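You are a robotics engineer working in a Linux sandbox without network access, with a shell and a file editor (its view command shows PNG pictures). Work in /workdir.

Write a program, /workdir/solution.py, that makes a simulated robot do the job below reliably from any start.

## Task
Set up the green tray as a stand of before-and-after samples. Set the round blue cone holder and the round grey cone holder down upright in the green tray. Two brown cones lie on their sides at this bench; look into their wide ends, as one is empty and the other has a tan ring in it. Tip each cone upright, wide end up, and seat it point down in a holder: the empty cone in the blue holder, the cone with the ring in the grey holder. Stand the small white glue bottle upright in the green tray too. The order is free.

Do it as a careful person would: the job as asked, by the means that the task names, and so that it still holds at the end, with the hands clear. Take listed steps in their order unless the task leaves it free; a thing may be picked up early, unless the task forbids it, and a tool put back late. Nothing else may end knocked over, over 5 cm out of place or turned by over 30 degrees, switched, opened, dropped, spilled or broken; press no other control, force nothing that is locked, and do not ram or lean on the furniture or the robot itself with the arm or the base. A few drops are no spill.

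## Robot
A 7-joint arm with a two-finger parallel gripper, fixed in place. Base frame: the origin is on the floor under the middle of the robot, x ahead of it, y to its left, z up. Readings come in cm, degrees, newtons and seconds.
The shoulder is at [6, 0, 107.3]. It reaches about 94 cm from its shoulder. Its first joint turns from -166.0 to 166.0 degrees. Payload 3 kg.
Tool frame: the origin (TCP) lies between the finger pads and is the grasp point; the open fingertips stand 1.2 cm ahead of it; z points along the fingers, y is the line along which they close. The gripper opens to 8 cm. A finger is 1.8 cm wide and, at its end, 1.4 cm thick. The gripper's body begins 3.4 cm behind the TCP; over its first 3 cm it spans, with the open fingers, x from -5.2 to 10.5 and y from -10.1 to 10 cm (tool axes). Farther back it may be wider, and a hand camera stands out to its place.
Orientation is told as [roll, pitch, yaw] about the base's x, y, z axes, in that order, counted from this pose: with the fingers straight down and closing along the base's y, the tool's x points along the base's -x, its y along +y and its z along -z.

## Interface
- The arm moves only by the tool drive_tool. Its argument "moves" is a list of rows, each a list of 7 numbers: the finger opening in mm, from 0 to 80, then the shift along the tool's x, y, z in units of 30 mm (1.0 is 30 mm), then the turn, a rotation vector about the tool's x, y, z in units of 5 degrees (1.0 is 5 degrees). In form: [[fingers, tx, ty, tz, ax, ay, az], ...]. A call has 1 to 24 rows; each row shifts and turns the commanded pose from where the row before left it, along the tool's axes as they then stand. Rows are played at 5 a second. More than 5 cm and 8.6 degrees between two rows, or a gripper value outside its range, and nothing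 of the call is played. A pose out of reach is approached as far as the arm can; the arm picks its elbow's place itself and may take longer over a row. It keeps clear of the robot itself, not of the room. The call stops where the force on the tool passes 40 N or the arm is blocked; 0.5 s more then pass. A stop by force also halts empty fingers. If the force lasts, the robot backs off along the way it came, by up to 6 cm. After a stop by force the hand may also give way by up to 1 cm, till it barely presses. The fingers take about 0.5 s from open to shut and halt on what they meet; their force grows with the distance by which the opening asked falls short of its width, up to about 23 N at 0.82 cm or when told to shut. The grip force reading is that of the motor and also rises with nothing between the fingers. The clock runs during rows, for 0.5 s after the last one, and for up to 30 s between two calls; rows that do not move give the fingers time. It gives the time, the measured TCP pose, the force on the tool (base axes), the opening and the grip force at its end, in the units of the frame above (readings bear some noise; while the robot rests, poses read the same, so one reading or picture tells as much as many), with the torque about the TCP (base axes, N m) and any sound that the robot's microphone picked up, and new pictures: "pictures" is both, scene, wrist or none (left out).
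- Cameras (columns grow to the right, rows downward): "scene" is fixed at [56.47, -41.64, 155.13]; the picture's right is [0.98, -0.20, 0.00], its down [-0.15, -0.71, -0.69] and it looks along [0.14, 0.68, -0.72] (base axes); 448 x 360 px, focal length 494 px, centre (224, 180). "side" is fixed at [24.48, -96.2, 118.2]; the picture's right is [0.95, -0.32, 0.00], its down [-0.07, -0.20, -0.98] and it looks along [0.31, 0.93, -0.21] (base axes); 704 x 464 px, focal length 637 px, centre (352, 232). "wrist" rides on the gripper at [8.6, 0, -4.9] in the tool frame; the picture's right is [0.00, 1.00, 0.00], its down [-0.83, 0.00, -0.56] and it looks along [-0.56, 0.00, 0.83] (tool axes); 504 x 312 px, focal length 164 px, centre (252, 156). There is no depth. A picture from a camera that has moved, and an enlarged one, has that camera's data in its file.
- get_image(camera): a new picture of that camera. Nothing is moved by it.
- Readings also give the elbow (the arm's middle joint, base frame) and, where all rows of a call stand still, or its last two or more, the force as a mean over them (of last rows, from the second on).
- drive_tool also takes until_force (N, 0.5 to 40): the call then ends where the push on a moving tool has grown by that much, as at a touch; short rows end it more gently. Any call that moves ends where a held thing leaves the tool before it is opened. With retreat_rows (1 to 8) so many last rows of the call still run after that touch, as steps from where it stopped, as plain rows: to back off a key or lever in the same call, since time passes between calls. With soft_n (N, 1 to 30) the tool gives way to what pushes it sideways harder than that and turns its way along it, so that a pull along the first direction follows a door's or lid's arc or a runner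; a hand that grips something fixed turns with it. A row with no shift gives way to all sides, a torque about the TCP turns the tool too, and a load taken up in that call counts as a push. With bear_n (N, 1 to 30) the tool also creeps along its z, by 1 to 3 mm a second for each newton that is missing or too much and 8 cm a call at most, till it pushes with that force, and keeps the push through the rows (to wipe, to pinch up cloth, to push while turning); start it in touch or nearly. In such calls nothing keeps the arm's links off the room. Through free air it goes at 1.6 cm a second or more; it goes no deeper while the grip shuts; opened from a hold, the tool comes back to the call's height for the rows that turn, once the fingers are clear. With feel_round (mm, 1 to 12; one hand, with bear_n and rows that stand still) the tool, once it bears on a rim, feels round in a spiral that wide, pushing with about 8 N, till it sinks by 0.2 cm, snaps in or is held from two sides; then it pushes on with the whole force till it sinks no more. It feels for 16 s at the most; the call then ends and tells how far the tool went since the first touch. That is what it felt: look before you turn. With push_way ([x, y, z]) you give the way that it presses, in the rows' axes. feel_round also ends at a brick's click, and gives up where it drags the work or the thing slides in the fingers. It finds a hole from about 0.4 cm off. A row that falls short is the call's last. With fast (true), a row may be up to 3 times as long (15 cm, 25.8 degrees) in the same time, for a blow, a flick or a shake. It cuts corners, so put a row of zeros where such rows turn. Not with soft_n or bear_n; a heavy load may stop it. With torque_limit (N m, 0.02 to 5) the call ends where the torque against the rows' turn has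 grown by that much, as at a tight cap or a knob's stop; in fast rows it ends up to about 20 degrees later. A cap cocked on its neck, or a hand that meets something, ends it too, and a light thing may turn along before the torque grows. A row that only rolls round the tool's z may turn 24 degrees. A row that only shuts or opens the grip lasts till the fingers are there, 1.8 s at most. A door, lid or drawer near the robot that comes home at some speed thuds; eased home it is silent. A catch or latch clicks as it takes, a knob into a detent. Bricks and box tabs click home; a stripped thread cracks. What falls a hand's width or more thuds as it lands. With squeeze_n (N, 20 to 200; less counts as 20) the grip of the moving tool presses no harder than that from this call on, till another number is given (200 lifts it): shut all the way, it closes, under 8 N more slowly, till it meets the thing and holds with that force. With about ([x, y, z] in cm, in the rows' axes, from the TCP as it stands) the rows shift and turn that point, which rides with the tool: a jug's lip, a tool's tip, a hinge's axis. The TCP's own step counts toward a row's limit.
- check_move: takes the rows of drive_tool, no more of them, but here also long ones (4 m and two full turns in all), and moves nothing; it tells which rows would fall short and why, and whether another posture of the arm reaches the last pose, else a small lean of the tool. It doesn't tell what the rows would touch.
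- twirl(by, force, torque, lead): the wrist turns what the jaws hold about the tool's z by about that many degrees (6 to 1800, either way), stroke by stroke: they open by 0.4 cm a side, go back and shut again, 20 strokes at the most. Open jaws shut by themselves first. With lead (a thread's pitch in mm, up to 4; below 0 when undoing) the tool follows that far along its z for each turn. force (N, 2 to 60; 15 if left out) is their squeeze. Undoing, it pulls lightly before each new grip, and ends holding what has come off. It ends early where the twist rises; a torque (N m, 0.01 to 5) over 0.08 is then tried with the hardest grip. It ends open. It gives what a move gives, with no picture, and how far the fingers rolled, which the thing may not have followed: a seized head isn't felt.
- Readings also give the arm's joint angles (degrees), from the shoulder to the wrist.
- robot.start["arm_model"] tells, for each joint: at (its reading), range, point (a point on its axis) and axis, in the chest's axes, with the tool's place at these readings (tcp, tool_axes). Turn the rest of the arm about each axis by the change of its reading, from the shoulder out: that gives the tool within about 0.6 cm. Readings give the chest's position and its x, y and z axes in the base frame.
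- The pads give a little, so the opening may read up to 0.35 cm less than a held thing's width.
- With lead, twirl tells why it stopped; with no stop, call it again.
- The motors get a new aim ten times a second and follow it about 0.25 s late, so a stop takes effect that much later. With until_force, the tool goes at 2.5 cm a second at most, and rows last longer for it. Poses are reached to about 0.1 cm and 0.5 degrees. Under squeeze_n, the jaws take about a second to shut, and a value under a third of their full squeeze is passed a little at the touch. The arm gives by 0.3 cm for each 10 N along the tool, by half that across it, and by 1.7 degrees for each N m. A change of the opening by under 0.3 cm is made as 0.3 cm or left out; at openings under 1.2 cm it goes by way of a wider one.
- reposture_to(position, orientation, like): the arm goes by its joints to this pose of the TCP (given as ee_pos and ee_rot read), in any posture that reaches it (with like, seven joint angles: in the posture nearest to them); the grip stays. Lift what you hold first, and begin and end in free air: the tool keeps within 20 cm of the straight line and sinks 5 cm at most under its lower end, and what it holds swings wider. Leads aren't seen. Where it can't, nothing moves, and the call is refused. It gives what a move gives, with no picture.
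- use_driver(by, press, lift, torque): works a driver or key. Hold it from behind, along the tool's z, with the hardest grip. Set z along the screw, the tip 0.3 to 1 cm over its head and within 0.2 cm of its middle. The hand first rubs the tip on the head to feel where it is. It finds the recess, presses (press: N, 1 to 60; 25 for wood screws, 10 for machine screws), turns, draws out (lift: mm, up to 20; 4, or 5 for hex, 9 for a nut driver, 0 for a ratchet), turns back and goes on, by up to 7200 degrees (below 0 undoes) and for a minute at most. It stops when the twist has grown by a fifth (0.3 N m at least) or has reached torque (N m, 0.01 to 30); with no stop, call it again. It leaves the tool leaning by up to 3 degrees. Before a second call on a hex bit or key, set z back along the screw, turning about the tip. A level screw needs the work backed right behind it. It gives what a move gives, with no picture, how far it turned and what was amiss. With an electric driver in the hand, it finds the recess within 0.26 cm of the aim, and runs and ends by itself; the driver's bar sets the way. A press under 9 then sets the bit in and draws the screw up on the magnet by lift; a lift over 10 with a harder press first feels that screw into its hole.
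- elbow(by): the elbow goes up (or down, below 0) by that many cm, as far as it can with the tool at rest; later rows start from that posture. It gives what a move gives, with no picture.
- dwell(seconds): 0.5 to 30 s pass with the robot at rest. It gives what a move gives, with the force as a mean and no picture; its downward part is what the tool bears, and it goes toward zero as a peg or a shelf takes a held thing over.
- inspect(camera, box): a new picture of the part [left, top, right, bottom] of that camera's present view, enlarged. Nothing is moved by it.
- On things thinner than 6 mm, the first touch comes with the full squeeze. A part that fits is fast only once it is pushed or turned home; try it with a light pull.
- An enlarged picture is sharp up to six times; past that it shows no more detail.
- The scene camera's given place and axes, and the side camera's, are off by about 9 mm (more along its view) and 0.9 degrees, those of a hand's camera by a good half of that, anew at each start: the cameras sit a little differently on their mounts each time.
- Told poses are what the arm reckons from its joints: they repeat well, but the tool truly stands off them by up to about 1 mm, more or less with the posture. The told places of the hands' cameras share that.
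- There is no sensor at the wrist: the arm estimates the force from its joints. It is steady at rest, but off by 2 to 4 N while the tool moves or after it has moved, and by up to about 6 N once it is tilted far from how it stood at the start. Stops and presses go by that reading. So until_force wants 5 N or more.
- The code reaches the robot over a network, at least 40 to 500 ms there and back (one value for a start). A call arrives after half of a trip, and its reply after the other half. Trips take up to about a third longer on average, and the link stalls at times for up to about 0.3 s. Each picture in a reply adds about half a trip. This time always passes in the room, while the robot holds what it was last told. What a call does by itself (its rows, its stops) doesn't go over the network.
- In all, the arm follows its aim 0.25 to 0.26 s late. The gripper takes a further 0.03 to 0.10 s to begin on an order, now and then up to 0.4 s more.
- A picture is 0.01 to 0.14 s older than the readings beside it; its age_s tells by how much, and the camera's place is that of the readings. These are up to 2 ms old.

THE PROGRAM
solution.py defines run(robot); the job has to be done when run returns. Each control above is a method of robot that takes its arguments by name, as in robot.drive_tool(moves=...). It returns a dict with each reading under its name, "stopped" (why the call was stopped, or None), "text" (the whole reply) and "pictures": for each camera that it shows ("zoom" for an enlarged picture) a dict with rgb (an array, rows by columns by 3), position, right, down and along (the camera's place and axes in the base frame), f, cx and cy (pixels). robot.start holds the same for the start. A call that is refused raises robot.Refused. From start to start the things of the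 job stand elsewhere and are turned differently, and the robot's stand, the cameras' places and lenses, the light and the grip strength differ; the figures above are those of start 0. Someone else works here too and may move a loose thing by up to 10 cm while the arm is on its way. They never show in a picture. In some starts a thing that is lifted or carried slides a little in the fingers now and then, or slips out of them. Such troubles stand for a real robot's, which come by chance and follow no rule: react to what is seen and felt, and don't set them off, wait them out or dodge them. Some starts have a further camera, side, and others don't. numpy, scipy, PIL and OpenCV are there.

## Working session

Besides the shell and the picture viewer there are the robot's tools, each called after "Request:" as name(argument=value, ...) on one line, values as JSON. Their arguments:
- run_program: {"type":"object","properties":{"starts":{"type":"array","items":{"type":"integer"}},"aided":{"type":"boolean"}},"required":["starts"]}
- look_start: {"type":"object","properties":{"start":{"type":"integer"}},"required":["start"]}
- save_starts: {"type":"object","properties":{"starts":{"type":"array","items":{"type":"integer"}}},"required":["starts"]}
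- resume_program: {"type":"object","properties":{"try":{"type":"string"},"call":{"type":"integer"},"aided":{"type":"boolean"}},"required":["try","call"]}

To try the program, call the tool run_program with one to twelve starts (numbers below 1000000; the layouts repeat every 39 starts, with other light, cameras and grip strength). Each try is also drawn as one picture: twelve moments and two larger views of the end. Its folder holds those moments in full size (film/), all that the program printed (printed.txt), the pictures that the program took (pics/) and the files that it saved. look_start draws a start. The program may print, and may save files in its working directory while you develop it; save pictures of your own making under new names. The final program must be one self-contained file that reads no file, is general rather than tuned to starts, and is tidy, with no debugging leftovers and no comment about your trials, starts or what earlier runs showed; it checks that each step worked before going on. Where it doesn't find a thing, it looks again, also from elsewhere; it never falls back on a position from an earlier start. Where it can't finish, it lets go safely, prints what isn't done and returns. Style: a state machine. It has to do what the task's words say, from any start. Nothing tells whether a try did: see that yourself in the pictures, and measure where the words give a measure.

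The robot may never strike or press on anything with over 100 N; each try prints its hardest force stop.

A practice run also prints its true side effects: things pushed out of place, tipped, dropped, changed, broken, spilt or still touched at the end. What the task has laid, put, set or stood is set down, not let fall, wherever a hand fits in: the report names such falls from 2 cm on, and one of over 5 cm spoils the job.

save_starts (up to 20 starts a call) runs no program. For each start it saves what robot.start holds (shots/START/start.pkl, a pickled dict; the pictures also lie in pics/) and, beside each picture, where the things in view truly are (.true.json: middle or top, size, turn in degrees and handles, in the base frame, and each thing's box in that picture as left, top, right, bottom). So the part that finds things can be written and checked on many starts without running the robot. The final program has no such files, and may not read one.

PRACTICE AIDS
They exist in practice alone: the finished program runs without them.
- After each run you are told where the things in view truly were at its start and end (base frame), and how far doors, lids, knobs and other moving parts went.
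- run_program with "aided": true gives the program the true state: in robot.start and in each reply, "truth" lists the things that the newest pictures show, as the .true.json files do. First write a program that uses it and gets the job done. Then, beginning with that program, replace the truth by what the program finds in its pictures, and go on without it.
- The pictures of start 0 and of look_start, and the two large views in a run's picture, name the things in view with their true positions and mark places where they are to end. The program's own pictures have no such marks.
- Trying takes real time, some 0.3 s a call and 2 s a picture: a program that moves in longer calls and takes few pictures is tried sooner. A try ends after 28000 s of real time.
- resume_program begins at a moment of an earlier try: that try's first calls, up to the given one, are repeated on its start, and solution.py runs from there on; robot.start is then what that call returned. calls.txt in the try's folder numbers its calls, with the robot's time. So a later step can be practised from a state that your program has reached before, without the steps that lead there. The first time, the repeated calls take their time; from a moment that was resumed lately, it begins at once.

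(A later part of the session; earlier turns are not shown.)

```bash
cd /workdir && cat src/a_geometry.py src/b_vision.py
```

```text
"""Set up the green tray as a stand of before-and-after samples.

The hand camera finds the tray, the holders, the cones and the glue bottle by fitting
their known shapes to its pictures. A planner then picks, for one thing at a time, a grip
and a place that the arm can reach without touching anything else; a holder that stands
out of reach is first drawn nearer with the point of its cone. A state machine carries each
step out, checks it by touch and by sight, and plans anew from what it sees.

Lengths are in cm, angles in degrees, and poses are 4 x 4 matrices in the base frame.
"""
import itertools
from collections import Counter
from dataclasses import dataclass, replace
from enum import Enum
from functools import cache, cached_property, reduce

import cv2
import numpy as np
from scipy import ndimage
from scipy.optimize import least_squares
from scipy.spatial import ConvexHull, KDTree
from scipy.spatial.transform import Rotation

BENCH_Z = 75.0
TRAY_FLOOR = 0.4                        # thickness of the tray's floor
TRAY_INNER = np.array([11.3, 13.8])     # half sides of the tray's floor
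TRAY_OUTER = np.array([13.0, 15.5])     # half sides of the tray's rim
TRAY_HEIGHT = 5.0
HOLDER_HEIGHT = 5.2
BAG_HEIGHT = 16.0
CONE_LENGTH = 9.9
CONE_SLOPE = 19.0                       # between a cone's axis and its flats
CONE_SEAT = 0.45                        # height of a seated cone's point over the holder's foot
PAD_MIDDLE = 0.28                       # the pads' middle lies this far ahead of the TCP
FULL_OPENING = 8.0
HOVER = 11.0                            # the hand comes in and leaves this far along its fingers
HORIZON = 3.0                           # clearances beyond this count as ample
UP = np.array([0.0, 0.0, 1.0])


def remembered(method):
    """Keeps a method's results in its object's memory, so that they are freed along with the object."""
    def look_up(self, *arguments):
        results = self.memory.setdefault(method.__name__, {})
        if arguments not in results:
            results[arguments] = method(self, *arguments)
        return results[arguments]

    return look_up


# ---------------------------------------------------------------- poses

def shift(x=0.0, y=0.0, z=0.0):
    """Translations; the arguments may be arrays."""
    xyz = np.stack(np.broadcast_arrays(x, y, z), -1)
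    pose = np.tile(np.eye(4), xyz.shape[:-1] + (1, 1))
    pose[..., :3, 3] = xyz
    return pose


def twist(rotvec):
    """Rotations by vectors in degrees."""
    rotvec = np.asarray(rotvec, float)
    pose = shift(np.zeros(rotvec.shape[:-1]))
    matrix = Rotation.from_rotvec(rotvec.reshape(-1, 3), degrees=True).as_matrix()
    pose[..., :3, :3] = matrix.reshape(rotvec.shape[:-1] + (3, 3))
    return pose


def turn(axis, angle):
    """Rotations about the axis 'x', 'y' or 'z'; the angle may be an array."""
    return twist(np.multiply.outer(angle, np.eye(3)["xyz".index(axis)]))


def inverse(pose):
    return np.linalg.inv(pose)


def apply(pose, points):
    """Points (P, 3) moved by one pose or by a stack of poses."""
    return points @ np.swapaxes(pose[..., :3, :3], -1, -2) + pose[..., None, :3, 3]


def unit(vectors):
    return vectors / np.maximum(np.linalg.norm(vectors, axis=-1, keepdims=True), 1e-9)


def dot(a, b):
    return np.sum(a * b, -1)


def heading(vector):
    return np.degrees(np.arctan2(vector[..., 1], vector[..., 0]))


def wrap(angle, middle=0.0):
    return (angle - middle + 180.0) % 360.0 - 180.0 + middle


def lean(pose):
    """Angle between a pose's z axis and the vertical."""
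    return np.degrees(np.arccos(np.clip(pose[..., 2, 2], -1.0, 1.0)))


def difference(a, b):
    """Distance and angle between two poses."""
    angle = np.degrees(Rotation.from_matrix(a[:3, :3].T @ b[:3, :3]).magnitude())
    return np.linalg.norm(a[:3, 3] - b[:3, 3]), angle


def grid(*axes):
    """All combinations of the given values, as one array for each axis."""
    return [a.ravel() for a in np.meshgrid(*axes, indexing="ij")]


FINGERS_DOWN = turn("y", 180.0)


# ---------------------------------------------------------------- shapes

def oval(half_x, z, half_y=None, corners=24):
    angle = np.linspace(0.0, 2 * np.pi, corners, endpoint=False)
    return np.column_stack([half_x * np.cos(angle), (half_y or half_x) * np.sin(angle),
                            np.full(corners, z)])


def box(xs, ys, zs):
    return np.column_stack(grid(xs, ys, zs)).astype(float)


def rounded_rectangle(half, radius, z):
    points = oval(radius, z) @ turn("z", 7.5)[:3, :3]
    points[:, :2] += np.sign(points[:, :2]) * (half - radius)
    return points


def surface_points(triangles, spacing):
    """Points spread over triangles, about one for each cell of the given spacing."""
    points = []
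    for a, b, c in triangles:
        count = int(2 * max(np.linalg.norm(b - a), np.linalg.norm(c - a)) / spacing) + 2
        u, v = grid(*[np.linspace(0.0, 1.0, count)] * 2)
        points.append((a + np.outer(u, b - a) + np.outer(v, c - a))[u + v < 1.001])
    points = np.vstack([np.vstack(triangles)] + points)
    return points[np.unique((points / spacing).round(), axis=0, return_index=True)[1]]


class Shape:
    """A union of convex parts, each given by its corners.

    The parts give the outline in a picture. Creases are level loops that show as edges from
    above. Solids, where given, stand in for the parts when clearances are worked out.
    """
    CELL = 0.25

    def __init__(self, parts, creases=(), solids=None):
        self.parts, self.creases = parts, creases
        self.solids = solids or parts
        self.corners = np.vstack(parts)
        self.middle = (self.corners.min(0) + self.corners.max(0)) / 2
        self.radius = np.linalg.norm(self.corners - self.middle, axis=1).max()
        self.origin = self.corners.min(0) - HORIZON

    @cached_property
    def points(self):
        return surface_points([t for s in self.solids for t in s[ConvexHull(s).simplices]], 0.8)

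    @cached_property
    def planes(self):
        return [np.unique(ConvexHull(s).equations.round(4), axis=0).astype(np.float32) for s in self.solids]

    @cached_property
    def field(self):
        """The distance from the shape on a grid round it, erring low near edges."""
        x, y, z = np.ix_(*[np.arange(low, high + HORIZON + self.CELL, self.CELL, dtype=np.float32)
                           for low, high in zip(self.origin, self.corners.max(0))])
        field = np.float32(HORIZON)
        for planes in self.planes:
            heights = (a * x + b * y + (c * z + d) for a, b, c, d in planes)
            field = np.minimum(field, reduce(np.maximum, heights))
        return field

    def gaps(self, poses, points):
        """The least distance from the shape, at each pose, to any of the points."""
        to_cells = (shift(*(0.5 - self.origin / self.CELL))
                    @ np.diag([1 / self.CELL] * 3 + [1.0]) @ inverse(poses)).astype(np.float32)
        points = np.column_stack([points, np.ones(len(points))]).astype(np.float32).T
        last = np.array(self.field.shape, np.float32)[:, None] - 1
        gaps = np.full(len(poses), HORIZON)
        for first in range(0, len(poses) if points.size else 0, 64):
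            cells = np.clip(to_cells[first:first + 64, :3] @ points, 0, last).astype(np.int32)
            gaps[first:first + 64] = self.field[cells[:, 0], cells[:, 1], cells[:, 2]].min(1)
        return gaps

    def hides(self, pose, eye, points, margin=0.2):
        """Whether the shape stands between an eye and each point."""
        local = apply(inverse(pose), np.vstack([eye, points]))
        hidden = np.zeros(len(points), bool)
        for planes in self.planes:
            slope = (local[1:] - local[0]) @ planes[:, :3].T + 1e-9
            crossing = (margin - planes[:, :3] @ local[0] - planes[:, 3]) / slope
            enters = np.where(slope < 0, crossing, 0.0).max(1, initial=0.0)
            hidden |= enters < np.where(slope > 0, crossing, 1.0).min(1, initial=1.0)
        return hidden

    def middle_at(self, pose):
        return apply(pose, self.middle[None])[0]

    def lowest(self, poses):
        return apply(poses, self.corners)[..., 2].min(-1)


def solid(*corner_sets):
    return np.vstack(corner_sets)


def tray_walls():
    walls = []
    for (along, across), side in itertools.product([(0, 1), (1, 0)], (-1, 1)):
        low = box([side * TRAY_INNER[across]], [-TRAY_INNER[along], TRAY_INNER[along]], [TRAY_FLOOR])
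        high = box(side * (TRAY_OUTER[across] - np.array([0.0, 0.9])),
                   [-TRAY_OUTER[along], TRAY_OUTER[along]], [TRAY_HEIGHT])
        walls.append(solid(low, high)[:, [across, along, 2]])
    return walls


TRAY = Shape([solid(rounded_rectangle(TRAY_INNER + 0.4, 1.6, 0.0),
                    rounded_rectangle(TRAY_OUTER, 2.0, TRAY_HEIGHT - 0.3),
                    rounded_rectangle(TRAY_OUTER, 2.0, TRAY_HEIGHT))], solids=tray_walls())
HOLDER = Shape([solid(oval(4.0, 0.0), oval(4.0, 0.65), oval(2.85, 1.1)),
                solid(oval(2.85, 1.1), oval(2.77, HOLDER_HEIGHT))],
               creases=[oval(2.15, HOLDER_HEIGHT, corners=6), oval(2.75, HOLDER_HEIGHT)])
CONE = Shape([solid(oval(0.17, 0.0, corners=6), oval(4.05, CONE_LENGTH, corners=6))])
BOTTLE = Shape([solid(oval(1.55, 0.0, 1.0), oval(1.7, 0.2, 1.15), oval(1.7, 4.4, 1.15),
                      oval(1.45, 5.4, 1.0), oval(0.65, 6.25, 0.6)),
                solid(oval(0.77, 6.3), oval(0.77, 7.2), oval(0.38, 7.5)),
                solid(oval(0.38, 7.5, corners=12), oval(0.12, 10.8, corners=12))])


def fingertip(opening, side):
    ys = side * (opening / 2 + np.array([0.0, 1.4]))
    return solid(box([-0.9, 0.9], ys, [-0.65, 0.9]), box([-0.6, 0.6], ys, [1.2]))


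def finger_shank(opening, side):
    return solid(box([-0.9, 0.9], side * (opening / 2 + np.array([0.6, 1.5])), [-0.65]),
                 box([-1.05, 1.05], side * (opening / 2 + np.array([0.9, 2.65])), [-2.3, -3.4]))


def fingers(opening):
    return [part(opening, side) for part in (fingertip, finger_shank) for side in (-1, 1)]


HAND_BODY = Shape([
    solid(box([-1.9, 1.9], [-9.7, 9.7], [-3.4]), box([-2.3, 2.3], [-10.3, 10.3], [-4.6]),
          box([-3.1, 3.1], [-10.1, 10.1], [-10.8])),                                      # palm
    box([-5.3, -2.0], [-1.7, 1.7], [-4.2, -8.2]),                                         # counterweight
    box([7.4, 11.2], [-1.4, 1.4], [-4.6, -8.2]),                                          # camera
    solid(box([2.5], [-0.6, 0.6], [-8.6, -9.9]), box([8.5], [-0.6, 0.6], [-6.4, -7.7])),  # its rod
    solid(oval(4.6, -10.5, corners=12), oval(4.6, -15.5, corners=12),
          box([-2.8, 2.8], [-9.3], [-10.5, -15.5])),                                      # last link
    solid(oval(4.6, -15.5, corners=12), oval(4.6, -29.0, corners=12))])                   # last joint
HAND = Shape(HAND_BODY.parts + fingers(FULL_OPENING))
HAND_ON_ITS_WAY_IN = Shape([solid(part, part - HOVER * UP) for part in HAND.parts])


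# ---------------------------------------------------------------- pictures

# A colour has one or more shades: log brightness, log red over green and log blue over green,
# and then the spreads of these.
GREEN = ((3.8, -0.5, -0.41, 0.9, 0.19, 0.17),)
BLUE = ((3.9, -0.2, 0.27, 0.6, 0.17, 0.14),         # on the bench
        (3.5, -0.46, 0.32, 0.55, 0.17, 0.15))       # and in the tray's shade
GREY = ((4.05, 0.0, -0.11, 0.5, 0.12, 0.12), (3.55, -0.14, -0.11, 0.45, 0.14, 0.13))
WHITE = ((4.9, 0.08, -0.13, 0.55, 0.14, 0.13), (4.55, -0.06, -0.09, 0.45, 0.13, 0.12))
WOOD = ((4.1, 0.42, -0.57, 0.7, 0.12, 0.11),)
BLACK = ((2.7, -0.03, -0.05, 0.65, 0.2, 0.22),)
BROWN = ((3.5, 0.34, -0.2, 0.6, 0.19, 0.2),         # a cone's outside,
         (2.5, 0.45, -0.24, 0.6, 0.27, 0.22),       # its inside
         (3.9, 0.25, -0.36, 0.45, 0.12, 0.1))       # and the ring
BARE_BENCH = np.array([4.87, 0.145, -0.11])     # in the light that these colours hold for
BORDER_COLOURS = {TRAY: GREEN, CONE: BROWN}     # these tell a thing's outline from its inner edges
TINT_GAIN = 2.5                                 # edges in tint are far less noisy than in brightness


@cache
def hand_in_view(opening):
    return Shape(HAND_BODY.parts[:1] + fingers(opening))


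class View:
    """A picture and its camera. A hand camera's picture also knows where the hand is."""

    def __init__(self, picture, mount=None, opening=FULL_OPENING):
        self.rgb = picture["rgb"]
        self.size = np.array(self.rgb.shape[1::-1])
        self.f = picture["f"]
        self.centre = np.array([picture["cx"], picture["cy"]]) - 0.5
        self.told = shift(*picture["position"])
        axes = np.column_stack([picture[name] for name in ("right", "down", "along")])
        self.told[:3, :3] = Rotation.from_matrix(axes).as_matrix()
        self.camera = self.told
        self.tool = None if mount is None else self.told @ inverse(mount)
        self.blockers = [] if mount is None else [(hand_in_view(round(opening, 1)), self.tool)]
        smooth = cv2.GaussianBlur(np.sqrt(self.rgb.astype(np.float32) + 8.0), (0, 0), 0.8)
        grey = smooth.mean(-1, keepdims=True)
        self.contrast = grey + TINT_GAIN * (smooth - grey)
        self.grain = 0.03 + np.median(np.linalg.norm(np.diff(self.contrast, axis=1), axis=-1))
        red, green, blue = np.moveaxis(np.log(np.maximum(smooth ** 2 - 6.0, 1.0)), -1, 0)
        self.colours = np.dstack([(red + green + blue) / 3, red - green, blue - green])
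        self.memory = {}

    def project(self, points):
        """Pixels of points; those behind the camera land far outside the picture."""
        local = (points - self.camera[:3, 3]) @ self.camera[:3, :3]
        return self.centre + self.f * local[..., :2] / np.maximum(local[..., 2:], 0.5)

    def scale(self, points):
        """Pixels for each cm at points."""
        return self.f / np.maximum((points - self.camera[:3, 3]) @ self.camera[:3, 2], 0.5)

    def frames(self, pixels):
        return np.all((pixels > 2) & (pixels < self.size - 3), -1)

    def cells(self, pixels):
        """Rows and columns of the nearest pixels."""
        column, row = np.moveaxis(np.clip(pixels + 0.5, 0, self.size - 1).astype(int), -1, 0)
        return row, column

    def shows(self, points, blockers=()):
        """Whether points are in the picture and not behind the hand or the blockers."""
        shown = self.frames(self.project(points))
        for shape, pose in [*self.blockers, *blockers]:
            shown[shown] = ~shape.hides(pose, self.camera[:3, 3], points[shown])
        return shown

    def colours_at(self, points, blockers=()):
        """The colours of those points that show."""
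        return self.colours[self.cells(self.project(points[self.shows(points, blockers)]))]

    def take_off(self, cast):
        self.colours = self.colours - np.float32(cast)
        self.memory.clear()

    @remembered
    def colour_map(self, colour):
        """How near each pixel comes to a colour, from 0 to 1."""
        offs = [(self.colours - shade[:3]) / shade[3:] for shade in np.float32(colour)]
        return np.exp(-np.min([dot(off, off) for off in offs], 0) ** 2 / 16)

    def likeness(self, colour, points):
        return self.colour_map(colour)[self.cells(self.project(points))]

    @remembered
    def edge_map(self, slack):
        """How clear an edge lies within some pixels, from 0 to 255, for each of eight directions across it."""
        gx = cv2.Sobel(self.contrast, -1, 1, 0, scale=0.125)
        gy = cv2.Sobel(self.contrast, -1, 0, 1, scale=0.125)
        strength = np.sqrt(dot(gx, gx) + dot(gy, gy)) + 1e-6
        clarity = 255 * strength ** 2 / (strength ** 2 + (2.5 * self.grain) ** 2)
        maps = []
        for angle in np.arange(8) * np.pi / 8:
            across = np.linalg.norm(gx * np.cos(angle) + gy * np.sin(angle), axis=-1) / strength
            maps.append(cv2.dilate((clarity * across ** 8).astype(np.uint8), np.ones((2 * slack + 1,) * 2)))
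        return np.array(maps)


def mean_likeness(views, colour, points, blockers=None):
    """The likeness over the views that show each point, and the number of those views."""
    shown = np.array([view.frames(view.project(points)) if blockers is None else view.shows(points, blockers)
                      for view in views])
    likeness = np.array([view.likeness(colour, points) for view in views])
    return (likeness * shown).sum(0) / np.maximum(shown.sum(0), 1), shown.sum(0)


# ---------------------------------------------------------------- fitting shapes to pictures

QUARTER_TURN = np.array([[0.0, -1.0], [1.0, 0.0]])


def loop_samples(corners, pixels, spacing):
    """Evenly spaced points along a closed loop, with their outward normals in the picture."""
    sides = np.roll(pixels, -1, 0) - pixels
    ends = np.concatenate([[0.0], np.cumsum(np.linalg.norm(sides, axis=1))])
    count = int(np.clip(ends[-1] / spacing, 6, 240))
    where = np.interp((np.arange(count) + 0.5) * ends[-1] / count, ends, np.arange(len(ends)))
    side = np.minimum(where.astype(int), len(sides) - 1)
    points = corners[side] + (where - side)[:, None] * (np.roll(corners, -1, 0) - corners)[side]
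    return points, unit(sides[side] @ QUARTER_TURN)


def outline(view, shape, pose, spacing=4.0):
    """Points of a shape (in its own frame) that show as edges, and their normals in the picture."""
    hulls = []
    for part in shape.parts:
        pixels = view.project(apply(pose, part)).astype(np.float32)
        order = cv2.convexHull(pixels, returnPoints=False).ravel()
        hulls.append((part[order], pixels[order]))
    found = []
    for corners, pixels in hulls:
        points, normals = loop_samples(corners, pixels, spacing)
        outer = np.ones(len(points), bool)
        beside = view.project(apply(pose, points)) + normals
        for _, other in hulls:
            if other is not pixels:
                outward = (np.roll(other, -1, 0) - other) @ QUARTER_TURN
                outer &= np.any(beside @ outward.T > dot(other, outward), axis=1)
        found.append((points[outer], normals[outer]))
    for loop in shape.creases:
        if unit(view.camera[:3, 3] - apply(pose, loop).mean(0)) @ pose[:3, 2] > 0.25:
            found.append(loop_samples(loop, view.project(apply(pose, loop)), spacing))
    return tuple(np.vstack(column) for column in zip(*found))


class Edges:
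    """The outline of a shape in a picture, and the sharpest edge within a span across it."""

    def __init__(self, view, shape, pose, span, blockers=()):
        points, normals = outline(view, shape, pose)
        shown = view.shows(apply(pose, points), blockers)
        self.view, self.points, self.normals, self.share = view, points[shown], normals[shown], shown.mean()
        self.pixels = view.project(apply(pose, self.points))
        self.clear = np.zeros(len(self.points), bool)
        if shown.any():
            self.scale = view.scale(apply(pose, self.points).mean(0))
            self.snap(int(np.clip(span * self.scale, 3, 24)), BORDER_COLOURS.get(shape))

    def snap(self, half, colour):
        steps = np.arange(-half - 2, half + 3)
        across = self.pixels[:, None] + steps[:, None] * self.normals[:, None]
        tangents = (self.normals @ QUARTER_TURN)[:, None]
        profile = sum(cv2.remap(self.view.contrast, (across + k * tangents).astype(np.float32), None,
                                cv2.INTER_LINEAR) for k in (-1.5, 0.0, 1.5)) / 3
        slope = np.linalg.norm(profile[:, 2:] - profile[:, :-2], axis=-1) / 2
        left, middle, right = slope[:, :-2], slope[:, 1:-1], slope[:, 2:]
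        peak = (middle >= left) & (middle >= right) & self.view.frames(across[:, 2:-2])
        merit = peak * np.sqrt(middle) * np.exp(-0.8 * (steps[2:-2] / half) ** 2)
        if colour:
            likeness = self.view.colour_map(colour)[self.view.cells(across)]
            merit *= 0.2 + np.maximum(likeness[:, :-4] - likeness[:, 4:], 0.0)
        best = np.arange(len(merit)), merit.argmax(1)
        left, middle, right = left[best], middle[best], right[best]
        fraction = np.clip(0.5 * (right - left) / np.maximum(2 * middle - left - right, 1e-6), -0.5, 0.5)
        self.pixels = self.pixels + (steps[2:-2][best[1]] + fraction)[:, None] * self.normals
        self.clear = peak[best] & (middle > 1.5 * self.view.grain)

    def misses(self, pose):
        """How many pixels the outline at a pose lies off the clear edges."""
        return dot(self.view.project(apply(pose, self.points)) - self.pixels, self.normals)[self.clear]

    def hits(self, pose):
        return np.sum(np.abs(self.misses(pose)) < max(1.0, 0.1 * self.scale)) if self.clear.any() else 0


def small_motion(values):
    """The pose for a shift (3 values) and a rotation vector (3 values)."""
    return shift(*values[:3]) @ twist(values[3:])


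# How freely a fitted thing may shift and turn, along and about the axes of its pivot.
ON_BENCH = np.array([3.0, 3.0, 0.0, 0.0, 0.0, 30.0])
IN_FINGERS = {CONE: np.array([1.0, 0.1, 1.0, 2.0, 15.0, 2.0]),
              HOLDER: np.array([1.0, 0.1, 1.0, 0.0, 0.0, 0.0]),
              BOTTLE: np.array([1.0, 0.1, 1.0, 0.0, 2.0, 0.0])}
IN_PLACE = np.array([0.15, 0.15, 0.0, 0.0, 0.0, 2.0])
IN_SEAT = np.array([0.3, 0.3, 0.1, 1.0, 1.0, 15.0])
ASKEW = np.array([1.5, 1.5, 1.0, 12.0, 12.0, 20.0])
CAMERA_PLAY = np.array([0.5, 0.5, 1.0, 0.6, 0.6, 0.6])


def best_values(misses, values, tolerance):
    """Values near zero that make the misses small. Misses well over the tolerance count little."""
    def residuals(values):
        off = misses(values) / tolerance
        return np.concatenate([tolerance * np.sign(off) * np.sqrt(np.log1p(off ** 2)), 2.0 * values])

    return least_squares(residuals, values, max_nfev=8).x


@dataclass
class Fit:
    pose: np.ndarray
    support: float          # share of the shown outline that lies on an edge
    share: float            # how much of the outline the best picture shows
    count: int              # of the outline's points that show, in all pictures


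def refine(shape, pose, views, blockers=(), freedom=ON_BENCH, pivot=None, spans=(0.8, 0.5, 0.25)):
    """Move a shape, as far as its freedom about the pivot allows, till it fits the pictures."""
    if pivot is None:
        pivot = shift(*shape.middle_at(pose))
    start, axes = inverse(pivot) @ pose, np.diag(freedom)[freedom > 0]
    amounts = np.zeros(len(axes))

    def moved(values):
        return pivot @ small_motion(values @ axes) @ start

    def misses(values):
        there = moved(values)
        return np.concatenate([e.misses(there) for e in edges])

    for span in spans:
        edges = [Edges(view, shape, moved(amounts), span, blockers) for view in views]
        amounts = best_values(misses, amounts, max(0.7, 3 * span))
    pose, count = moved(amounts), sum(len(e.points) for e in edges)
    return Fit(pose, sum(e.hits(pose) for e in edges) / max(count, 1), max(e.share for e in edges), count)


def calibrate(views, things, error, spans):
    """Fit the hand camera's offset on its mount and the things' places to several pictures at once."""
    values = np.concatenate([error / CAMERA_PLAY, np.zeros(3 * len(things))])

    def placed(values):
        offset = small_motion(values[:6] * CAMERA_PLAY)
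        for view in views:
            view.camera = view.told @ offset
        return [(shape, shift(x, y) @ shift(*pose[:3, 3]) @ turn("z", 10 * spin) @ shift(*-pose[:3, 3]) @ pose)
                for (shape, pose), (x, y, spin) in zip(things, values[6:].reshape(-1, 3))]

    def misses(values):
        now = placed(values)
        return np.concatenate([e.misses(now[k][1]) for k, e in edges])

    for span in spans:
        now = placed(values)
        edges = [(k, Edges(view, *thing, span, now[:k] + now[k + 1:]))
                 for k, thing in enumerate(now) for view in views]
        values = best_values(misses, values, max(0.6, 2 * span))
    return values[:6] * CAMERA_PLAY, [pose for _, pose in placed(values)]
```

```bash
cd /workdir && cat src/c_find.py src/d_reach.py
```

```text
# ---------------------------------------------------------------- finding things

def resting(shape, tilt, turns, roll=0.0):
    """Poses of a shape tilted on the level z = 0, with its middle over the origin."""
    tilted = turn("x", tilt) @ turn("z", roll) @ shift(*-shape.middle)
    return turn("z", turns) @ shift(z=-shape.lowest(tilted)) @ tilted


ALL_ROUND = np.arange(0.0, 360.0, 10.0)
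AS_FOUND = {HOLDER: resting(HOLDER, 0.0, [0.0, 20.0, 40.0]),
            CONE: resting(CONE, 90.0 - CONE_SLOPE, ALL_ROUND),
            BOTTLE: resting(BOTTLE, 0.0, [0.0, 45.0, 90.0, 135.0])}
TOPPLED = {HOLDER: resting(HOLDER, 105.0, ALL_ROUND),
           CONE: resting(CONE, 180.0, ALL_ROUND[:6]),
           BOTTLE: resting(BOTTLE, 90.0, ALL_ROUND)}


def bench_grid(step, z):
    """A square grid of points round the robot, as rows and columns."""
    ticks = np.arange(-110.0, 110.0, step)
    return np.stack(np.broadcast_arrays(ticks[:, None], ticks[None], z), -1)


def rough_tray(views):
    """The tray's pose from the largest green patch, or None if that is too small."""
    points = bench_grid(1.0, BENCH_Z + TRAY_HEIGHT - 1.0)
    green = (mean_likeness(views, GREEN, points)[0] > 0.4) & (polar(points)[0] < 100)
    labels = ndimage.label(ndimage.binary_opening(ndimage.binary_closing(green), iterations=2))[0]
    areas = np.bincount(labels.ravel(), minlength=2)[1:]
    if areas.max() < TRAY_OUTER.prod():
        return None
    middle, sides, angle = cv2.minAreaRect(points[labels == areas.argmax() + 1][:, :2].astype(np.float32))
    return shift(*middle, BENCH_Z) @ turn("z", angle + 90.0 * (sides[0] > sides[1]))


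def rough_poses(shape, colour, rests, views, tiles, floor):
    """The best matches of a shape's outline and colour, within square tiles of 6 cm."""
    offsets = box(*[np.arange(-3.0, 3.0, 0.4)] * 2, [0.0])
    height = shape.middle_at(rests[0]) * UP
    core, surround = oval(0.12 * shape.radius, 0.0, corners=5), oval(1.1 * shape.radius, 0.0, corners=8)
    matches = []
    for tile in tiles:
        spots = tile + offsets
        spots[:, 2] = floor(spots)
        likeness = mean_likeness(views, colour, spots[:, None] + height + core)[0].mean(1)
        if shape in BORDER_COLOURS:
            likeness -= mean_likeness(views, colour, spots[:, None] + height + surround)[0].mean(1) ** 2
        spots, likeness = spots[likeness > 0.4], likeness[likeness > 0.4]
        seeing = [view for view in views if view.frames(view.project(spots + height)).any()]
        for rest in rests if seeing else []:
            pose, edge, seen = shift(*spots[0]) @ rest, 0.0, 0.0
            for view in seeing:
                scale = view.scale(spots[0] + height)
                points, normals = outline(view, shape, pose, 0.7 * scale)
                pixels = view.project(apply(pose, points) + (spots - spots[0])[:, None])
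                across = np.round(heading(normals) / 22.5).astype(int) % 8
                edges = view.edge_map(int(np.clip(0.28 * scale, 1, 4)))[(across, *view.cells(pixels))]
                framed = view.frames(pixels)
                edge, seen = edge + (edges * framed).mean(1), seen + framed.mean(1)
            score = edge / (seen + 1.5) * likeness ** 0.3       # a match counts more if more pictures show it
            matches.append((score.max(), shift(*spots[score.argmax()]) @ rest))
    return [pose for _, pose in sorted(matches, key=lambda match: -match[0])]


def colour_share(shape, colour, pose, views, blockers):
    """How much of what shows of a shape has its colour; a half if nothing shows."""
    inner = apply(pose, shape.middle + 0.6 * (shape.points[::4] - shape.middle))
    likeness, count = mean_likeness(views, colour, inner, blockers)
    return likeness[count > 0].mean() if count.any() else 0.5


def search(shape, colour, rests, views, tiles, floor, blockers, tries=8):
    """Good fits of a shape at different places in the tiles, the best first."""
    tried, fits = [], []
    for pose in rough_poses(shape, colour, rests, views, tiles, floor):
        middle = shape.middle_at(pose)
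        if (sum(np.linalg.norm(middle - other) < 4.0 for other in tried) >= 2
                or any(other.gaps(there[None], middle[None])[0] < 1.0 for other, there in blockers)):
            continue
        tried.append(middle)
        fit = refine(shape, pose, views, blockers)
        fit.support *= min(1.0, 2.0 * colour_share(shape, colour, fit.pose, views, blockers))
        fit.support *= min(1.0, np.sqrt(fit.count / 50))        # a short outline fits by chance more easily
        fits.append(fit)
        if len(tried) == tries:
            break
    distinct = []
    for fit in sorted(fits, key=lambda fit: -fit.support):
        middles = [shape.middle_at(other.pose) for other in (fit, *distinct)]
        if fit.share > 0.5 and all(np.linalg.norm(middles[0] - other) > 4.0 for other in middles[1:]):
            distinct.append(fit)
    return distinct


def find_furniture(views, blockers):
    """Points round the tall wooden walls and the black bag that rise from the bench, a cell wide of them."""
    step, levels = 1.5, BENCH_Z + np.arange(0.5, 46.0, 1.5)

    def rise(colour, widest, least):
        """For each cell whose foot has the colour in all pictures, how many levels over it have it too."""
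        feet = bench_grid(step, BENCH_Z + widest)
        taken = np.abs(polar(feet)[0] - 75.0) < 33.0
        shown = np.array([view.shows(feet[taken], blockers) for view in views])
        alike = np.array([view.likeness(colour, feet[taken]) > least for view in views])
        taken[taken] = (shown.sum(0) > 1) & (alike | ~shown).all(0)
        taken = ndimage.binary_opening(ndimage.binary_closing(taken), np.ones((3, 3)))
        columns = feet[taken][:, None] * (1 - UP) + np.maximum(levels, BENCH_Z + widest)[:, None] * UP
        likeness, count = mean_likeness(views, colour, columns)
        heights = np.zeros(taken.shape)
        heights[taken] = np.logical_and.accumulate((likeness > 0.45) | (count == 0), axis=1).sum(1)
        return heights

    wall = ndimage.binary_dilation(rise(WOOD, 0.5, 0.02) * step > 15.0, np.ones((3, 3)))
    heights = np.where(wall, len(levels), np.minimum(rise(BLACK, 6.5, 0.15), BAG_HEIGHT / step))
    filled = np.arange(len(levels)) < heights[..., None]
    row, column, level = np.nonzero(filled & ~ndimage.binary_erosion(filled, border_value=1))
    return bench_grid(step, 0.0)[row, column] + levels[level, None] * UP


# ---------------------------------------------------------------- reach and clearance

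SHOULDER = np.array([6.0, 0.0, 107.3])
UPPER_ARM, FOREARM, FOREARM_KINK = 32.66, 39.28, np.radians(12.1)
WRIST_BEHIND, WRIST_ASIDE = 20.7, 8.8           # the wrist's place from the TCP and the tool's axis
ROLLS = np.linspace(-203.0, 113.0, 56)          # readings of the last joint that are tried
ARM_BALLS = np.array([[0, -0.5], [0, 4], [0, 8], [9, 7], [18, 4], [27, 0]])  # up the forearm, leftward
ARM_RADIUS = 5.3


def polar(points):
    """Distance and bearing from the shoulder, seen from above."""
    away = points - SHOULDER
    return np.hypot(away[..., 0], away[..., 1]), heading(away)


def from_polar(radius, bearing, z):
    return shift(SHOULDER[0] + radius * np.cos(np.radians(bearing)),
                 SHOULDER[1] + radius * np.sin(np.radians(bearing)), z)


def excess(value, start, width):
    """A cost that is nil up to start and has grown to one a width later."""
    return (np.maximum(value - start, 0.0) / width) ** 2


class Postures:
    """The easiest arm posture for each tool pose. Its strain is infinite out of reach."""

    def __init__(self, tools):
        x, y, z, tcp = (tools[:, None, :3, k].astype(np.float32) for k in range(4))
        roll = np.radians(ROLLS, dtype=np.float32)[:, None]
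        outward = np.sin(roll) * y - np.cos(roll) * x
        hinge = np.cross(outward, z)
        wrist = tcp - WRIST_BEHIND * z - WRIST_ASIDE * outward - SHOULDER.astype(np.float32)
        span = np.sqrt(dot(wrist, wrist))
        along = wrist / span[..., None]
        left = unit(np.cross(UP.astype(np.float32), along))
        up = np.cross(along, left)
        cosine = (span ** 2 + FOREARM ** 2 - UPPER_ARM ** 2) / (2 * span * FOREARM)
        bend = np.arccos(np.clip(cosine, -1, 1)) + FOREARM_KINK

        # The elbow swings out of the upright plane till the forearm is square to the wrist's hinge.
        a, b = dot(up, hinge), dot(left, hinge)
        ratio = dot(along, hinge) / np.tan(bend) / np.maximum(np.hypot(a, b), 1e-6)
        middle = np.arctan2(b, a)
        swing = middle - np.sign(middle) * np.arccos(np.clip(ratio, -1, 1))
        cos, sin = np.cos(swing)[..., None], np.sin(swing)[..., None]
        up, left = cos * up + sin * left, cos * left - sin * up
        forearm = np.cos(bend)[..., None] * along - np.sin(bend)[..., None] * up
        spin = np.degrees(np.arccos(np.clip(dot(left, hinge), -1, 1)))
        flex = np.degrees(np.arctan2(dot(np.cross(forearm, z), hinge), dot(forearm, z)))
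        swing = np.abs(np.degrees(swing))

        strain = ((swing / 20) ** 2 + (spin / 80) ** 2 + excess(-flex, 12, 12) + excess(span, 70.0, 1.5)
                  + excess(np.abs(ROLLS + 45), 0, 300) + excess(np.abs(ROLLS + 45), 140, 18))
        strain[(span > UPPER_ARM + FOREARM - 0.1) | (np.abs(ratio) > 1) | (swing > 70)
               | (spin > 155) | (flex < -32)] = np.inf
        row, best = np.arange(len(tools))[:, None], strain.argmin(1)[:, None]
        self.strain, self.roll = strain.min(1), ROLLS[best[:, 0]]

        # The arm picks its own posture, so the balls cover those near the easiest as well.
        near = np.clip(best + np.array([-12, -6, 0, 6, 12]), 0, len(ROLLS) - 1)
        near = np.where(np.isfinite(strain[row, near]), near, best)
        wrist, forearm, hinge = (vectors[row, near][:, :, None] for vectors in (wrist, forearm, hinge))
        balls = SHOULDER + wrist - ARM_BALLS[:, :1] * forearm + ARM_BALLS[:, 1:] * hinge
        self.balls = balls.reshape(len(tools), near.shape[1] * len(ARM_BALLS), 3)


def flips(rolls):
    """How often the easiest posture jumps along a series of poses."""
    return np.sum(np.abs(np.diff(rolls, axis=0)) > 50.0, axis=0)


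def arm_gaps(balls, points):
    """The least distance from the wrist and the forearm to the points and to the bench."""
    distances = KDTree(points).query(balls, distance_upper_bound=ARM_RADIUS + HORIZON)[0]
    return np.minimum(np.minimum(distances, balls[..., 2] - BENCH_Z).min(-1) - ARM_RADIUS, HORIZON)


def crowding(gaps, least=0.5, ample=2.5):
    """The cost of passing close to something."""
    return np.where(gaps < least, np.inf, 4.0 * excess(-gaps, -ample, ample - least))


class Stances:
    """Tool poses that the hand comes in to along its fingers, and what they cost."""

    def __init__(self, tools, floor, fixed, cost=0.0):
        self.tools, flat = tools, tools.reshape(-1, 4, 4)
        cost = (cost + crowding(HAND.lowest(tools) - floor, 0.25, 1.0)).ravel()
        index = np.flatnonzero(np.isfinite(cost))
        postures = Postures(flat[index])
        reached = postures.strain < 6.0
        cost[index] += np.where(reached, postures.strain + excess(postures.strain, 2.0, 1.2), np.inf)
        self.index, self.balls = index[reached], postures.balls[reached]
        self.roll = np.zeros(tools.shape[:-2])
        self.roll.flat[index] = postures.roll

        # The hand has to come in and to rise from there without the wrist flipping over.
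        backed = Postures(flat[self.index] @ shift(z=-HOVER))
        raised = Postures(shift(z=7.0) @ flat[self.index])
        rolls = np.array([backed.roll, postures.roll[reached], raised.roll])
        cost[self.index] += 0.3 * (backed.strain + np.minimum(raised.strain, 8.0)) + 3.0 * flips(rolls)
        self.cost = cost.reshape(tools.shape[:-2]) + self.crowding(fixed)
        usable = np.isfinite(self.cost.ravel()[self.index])
        self.index, self.balls = self.index[usable], self.balls[usable]

    def crowding(self, points):
        """What each pose costs more if there are such points to keep clear of."""
        cost = np.zeros(self.tools.shape[:-2], np.float32)
        if len(self.index) and len(points):
            gaps = HAND_ON_ITS_WAY_IN.gaps(self.tools.reshape(-1, 4, 4)[self.index], points)
            cost.flat[self.index] = crowding(np.minimum(gaps, arm_gaps(self.balls, points)))
        return cost


# ---------------------------------------------------------------- routes

def swing_and_twist(pose):
    """A pose's lean (a rotation vector in its own axes) and then its turn about the vertical."""
    swing = unit(np.cross(pose[2, :3], UP)) * lean(pose)
    return swing, heading((pose @ twist(-swing))[:3, 0])


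def straight(a, b, step=3.0):
    """Tool poses on the short way from a to b, without a."""
    distance, angle = difference(a, b)
    if distance + angle < 1e-6:
        return np.empty((0, 4, 4))
    share = np.linspace(0.0, 1.0, int(max(distance / step, angle / 6.0)) + 2)[1:, None]
    rotvec = Rotation.from_matrix(a[:3, :3].T @ b[:3, :3]).as_rotvec(degrees=True)
    return shift(*(share * (b - a)[:3, 3]).T) @ a @ twist(share * rotvec)


def sweep(a, b, frame, roll_change):
    """Tool poses from a to b round the shoulder, such that a frame in the hand leans evenly."""
    ends = []
    for pose in (a @ frame, b @ frame):
        swing, spin = swing_and_twist(pose)
        ends.append(np.array([*polar(pose[:3, 3]), pose[2, 3], spin, *swing]))
    change = ends[1] - ends[0]
    change[3] = wrap(change[3], change[1] - roll_change)
    count = max(np.linalg.norm([change[0], np.radians(change[1]) * ends[0][0], change[2]]) / 2.5,
                np.linalg.norm(change[3:]) / 6.0)
    values = ends[0] + np.linspace(0.0, 1.0, int(count) + 2)[1:, None] * change
    return from_polar(*values.T[:3]) @ turn("z", values[:, 3]) @ twist(values[:, 4:]) @ inverse(frame)


def passing_cost(gaps, least=0.5):
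    """The cost of the gaps of each part along a route. A part may only be in a tight spot while it
    leaves the start or enters the goal, and not tighter than it is there."""
    def leaving(gaps):
        return np.logical_and.accumulate((gaps < least) & (gaps > gaps[:, :1] - 0.3), axis=1)

    excused = leaving(gaps) | leaving(gaps[:, ::-1])[:, ::-1]
    return crowding(np.where(excused, least, gaps).min(0), least).sum()


def routes(start, roll, goal, points, load=None, held=FINGERS_DOWN):
    """Ways from one tool pose to another, the best first: up, round the shoulder and down.

    A load is a shape at the pose `held` in the hand; it is carried as low as is safe, and
    never by a way on which the wrist would have to flip over.
    """
    def raised(tool, height, reach):
        place = (tool @ held)[:3, 3]
        radius, bearing = polar(place)
        there = from_polar(min(radius, reach), bearing, max(place[2], BENCH_Z + height))
        return shift(z=there[2, 3] - place[2]) @ tool, shift(*(there[:3, 3] - place)) @ tool

    roll_change = Postures(goal[None]).roll[0] - roll
    found = {}
    heights = (1.0, 3.5, 7.0, 9.5, 13.5, 18.0) if load else (12.0, 17.0, 22.0, 28.0)
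    for height, reach in itertools.product(heights, (100.0, 74.0, 64.0)):
        (up, drawn_in), (above, near) = raised(start, height, reach), raised(goal, height, reach)
        way = np.vstack([start[None], straight(start, up), straight(up, drawn_in),
                         sweep(drawn_in, near, held, roll_change), straight(near, above), straight(above, goal)])
        key, postures = way.round(2).tobytes(), Postures(way)
        jumps = flips(postures.roll[np.isfinite(postures.strain)])
        if key in found or np.isinf(postures.strain[2:]).any() or (load and jumps):
            continue
        gaps = [HAND.gaps(way, points), HAND.lowest(way) - BENCH_Z + 1.0, arm_gaps(postures.balls, points)]
        if load:
            gaps += [load.gaps(way @ held, points) + 0.3, 5.0 * (load.lowest(way @ held) - BENCH_Z) + 1.0]
        cost = passing_cost(np.array(gaps)) + np.minimum(postures.strain, 8.0).mean()
        if np.isfinite(cost):
            found[key] = (cost + 2.0 * jumps + 0.02 * len(way) + 0.1 * height, way[1:])
    return [way for _, way in sorted(found.values(), key=lambda entry: entry[0])]


def viewpoints(target, direction, mount, points, distance=14.0):
    """Tool poses whose camera looks at a target from about a direction, the best first."""
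    bearing, tilt, spin = grid(np.arange(0.0, 360.0, 30.0), [0.0, 15.0, 30.0], np.arange(0.0, 360.0, 30.0))
    tools = (shift(*target) @ turn("z", bearing) @ turn("y", -tilt) @ FINGERS_DOWN @ turn("z", spin)
             @ shift(2.0, 0.0, -distance))[(tilt > 0) | (bearing == 0)]
    off = np.degrees(np.arccos(np.clip(unit((tools @ mount)[:, :3, 3] - target) @ unit(direction), -1, 1)))
    cost = Stances(tools, BENCH_Z + 4.0, points, (off / 20) ** 2 + (180.0 - lean(tools)) / 40).cost
    return tools[np.argsort(cost)[:np.isfinite(cost).sum()]]
```

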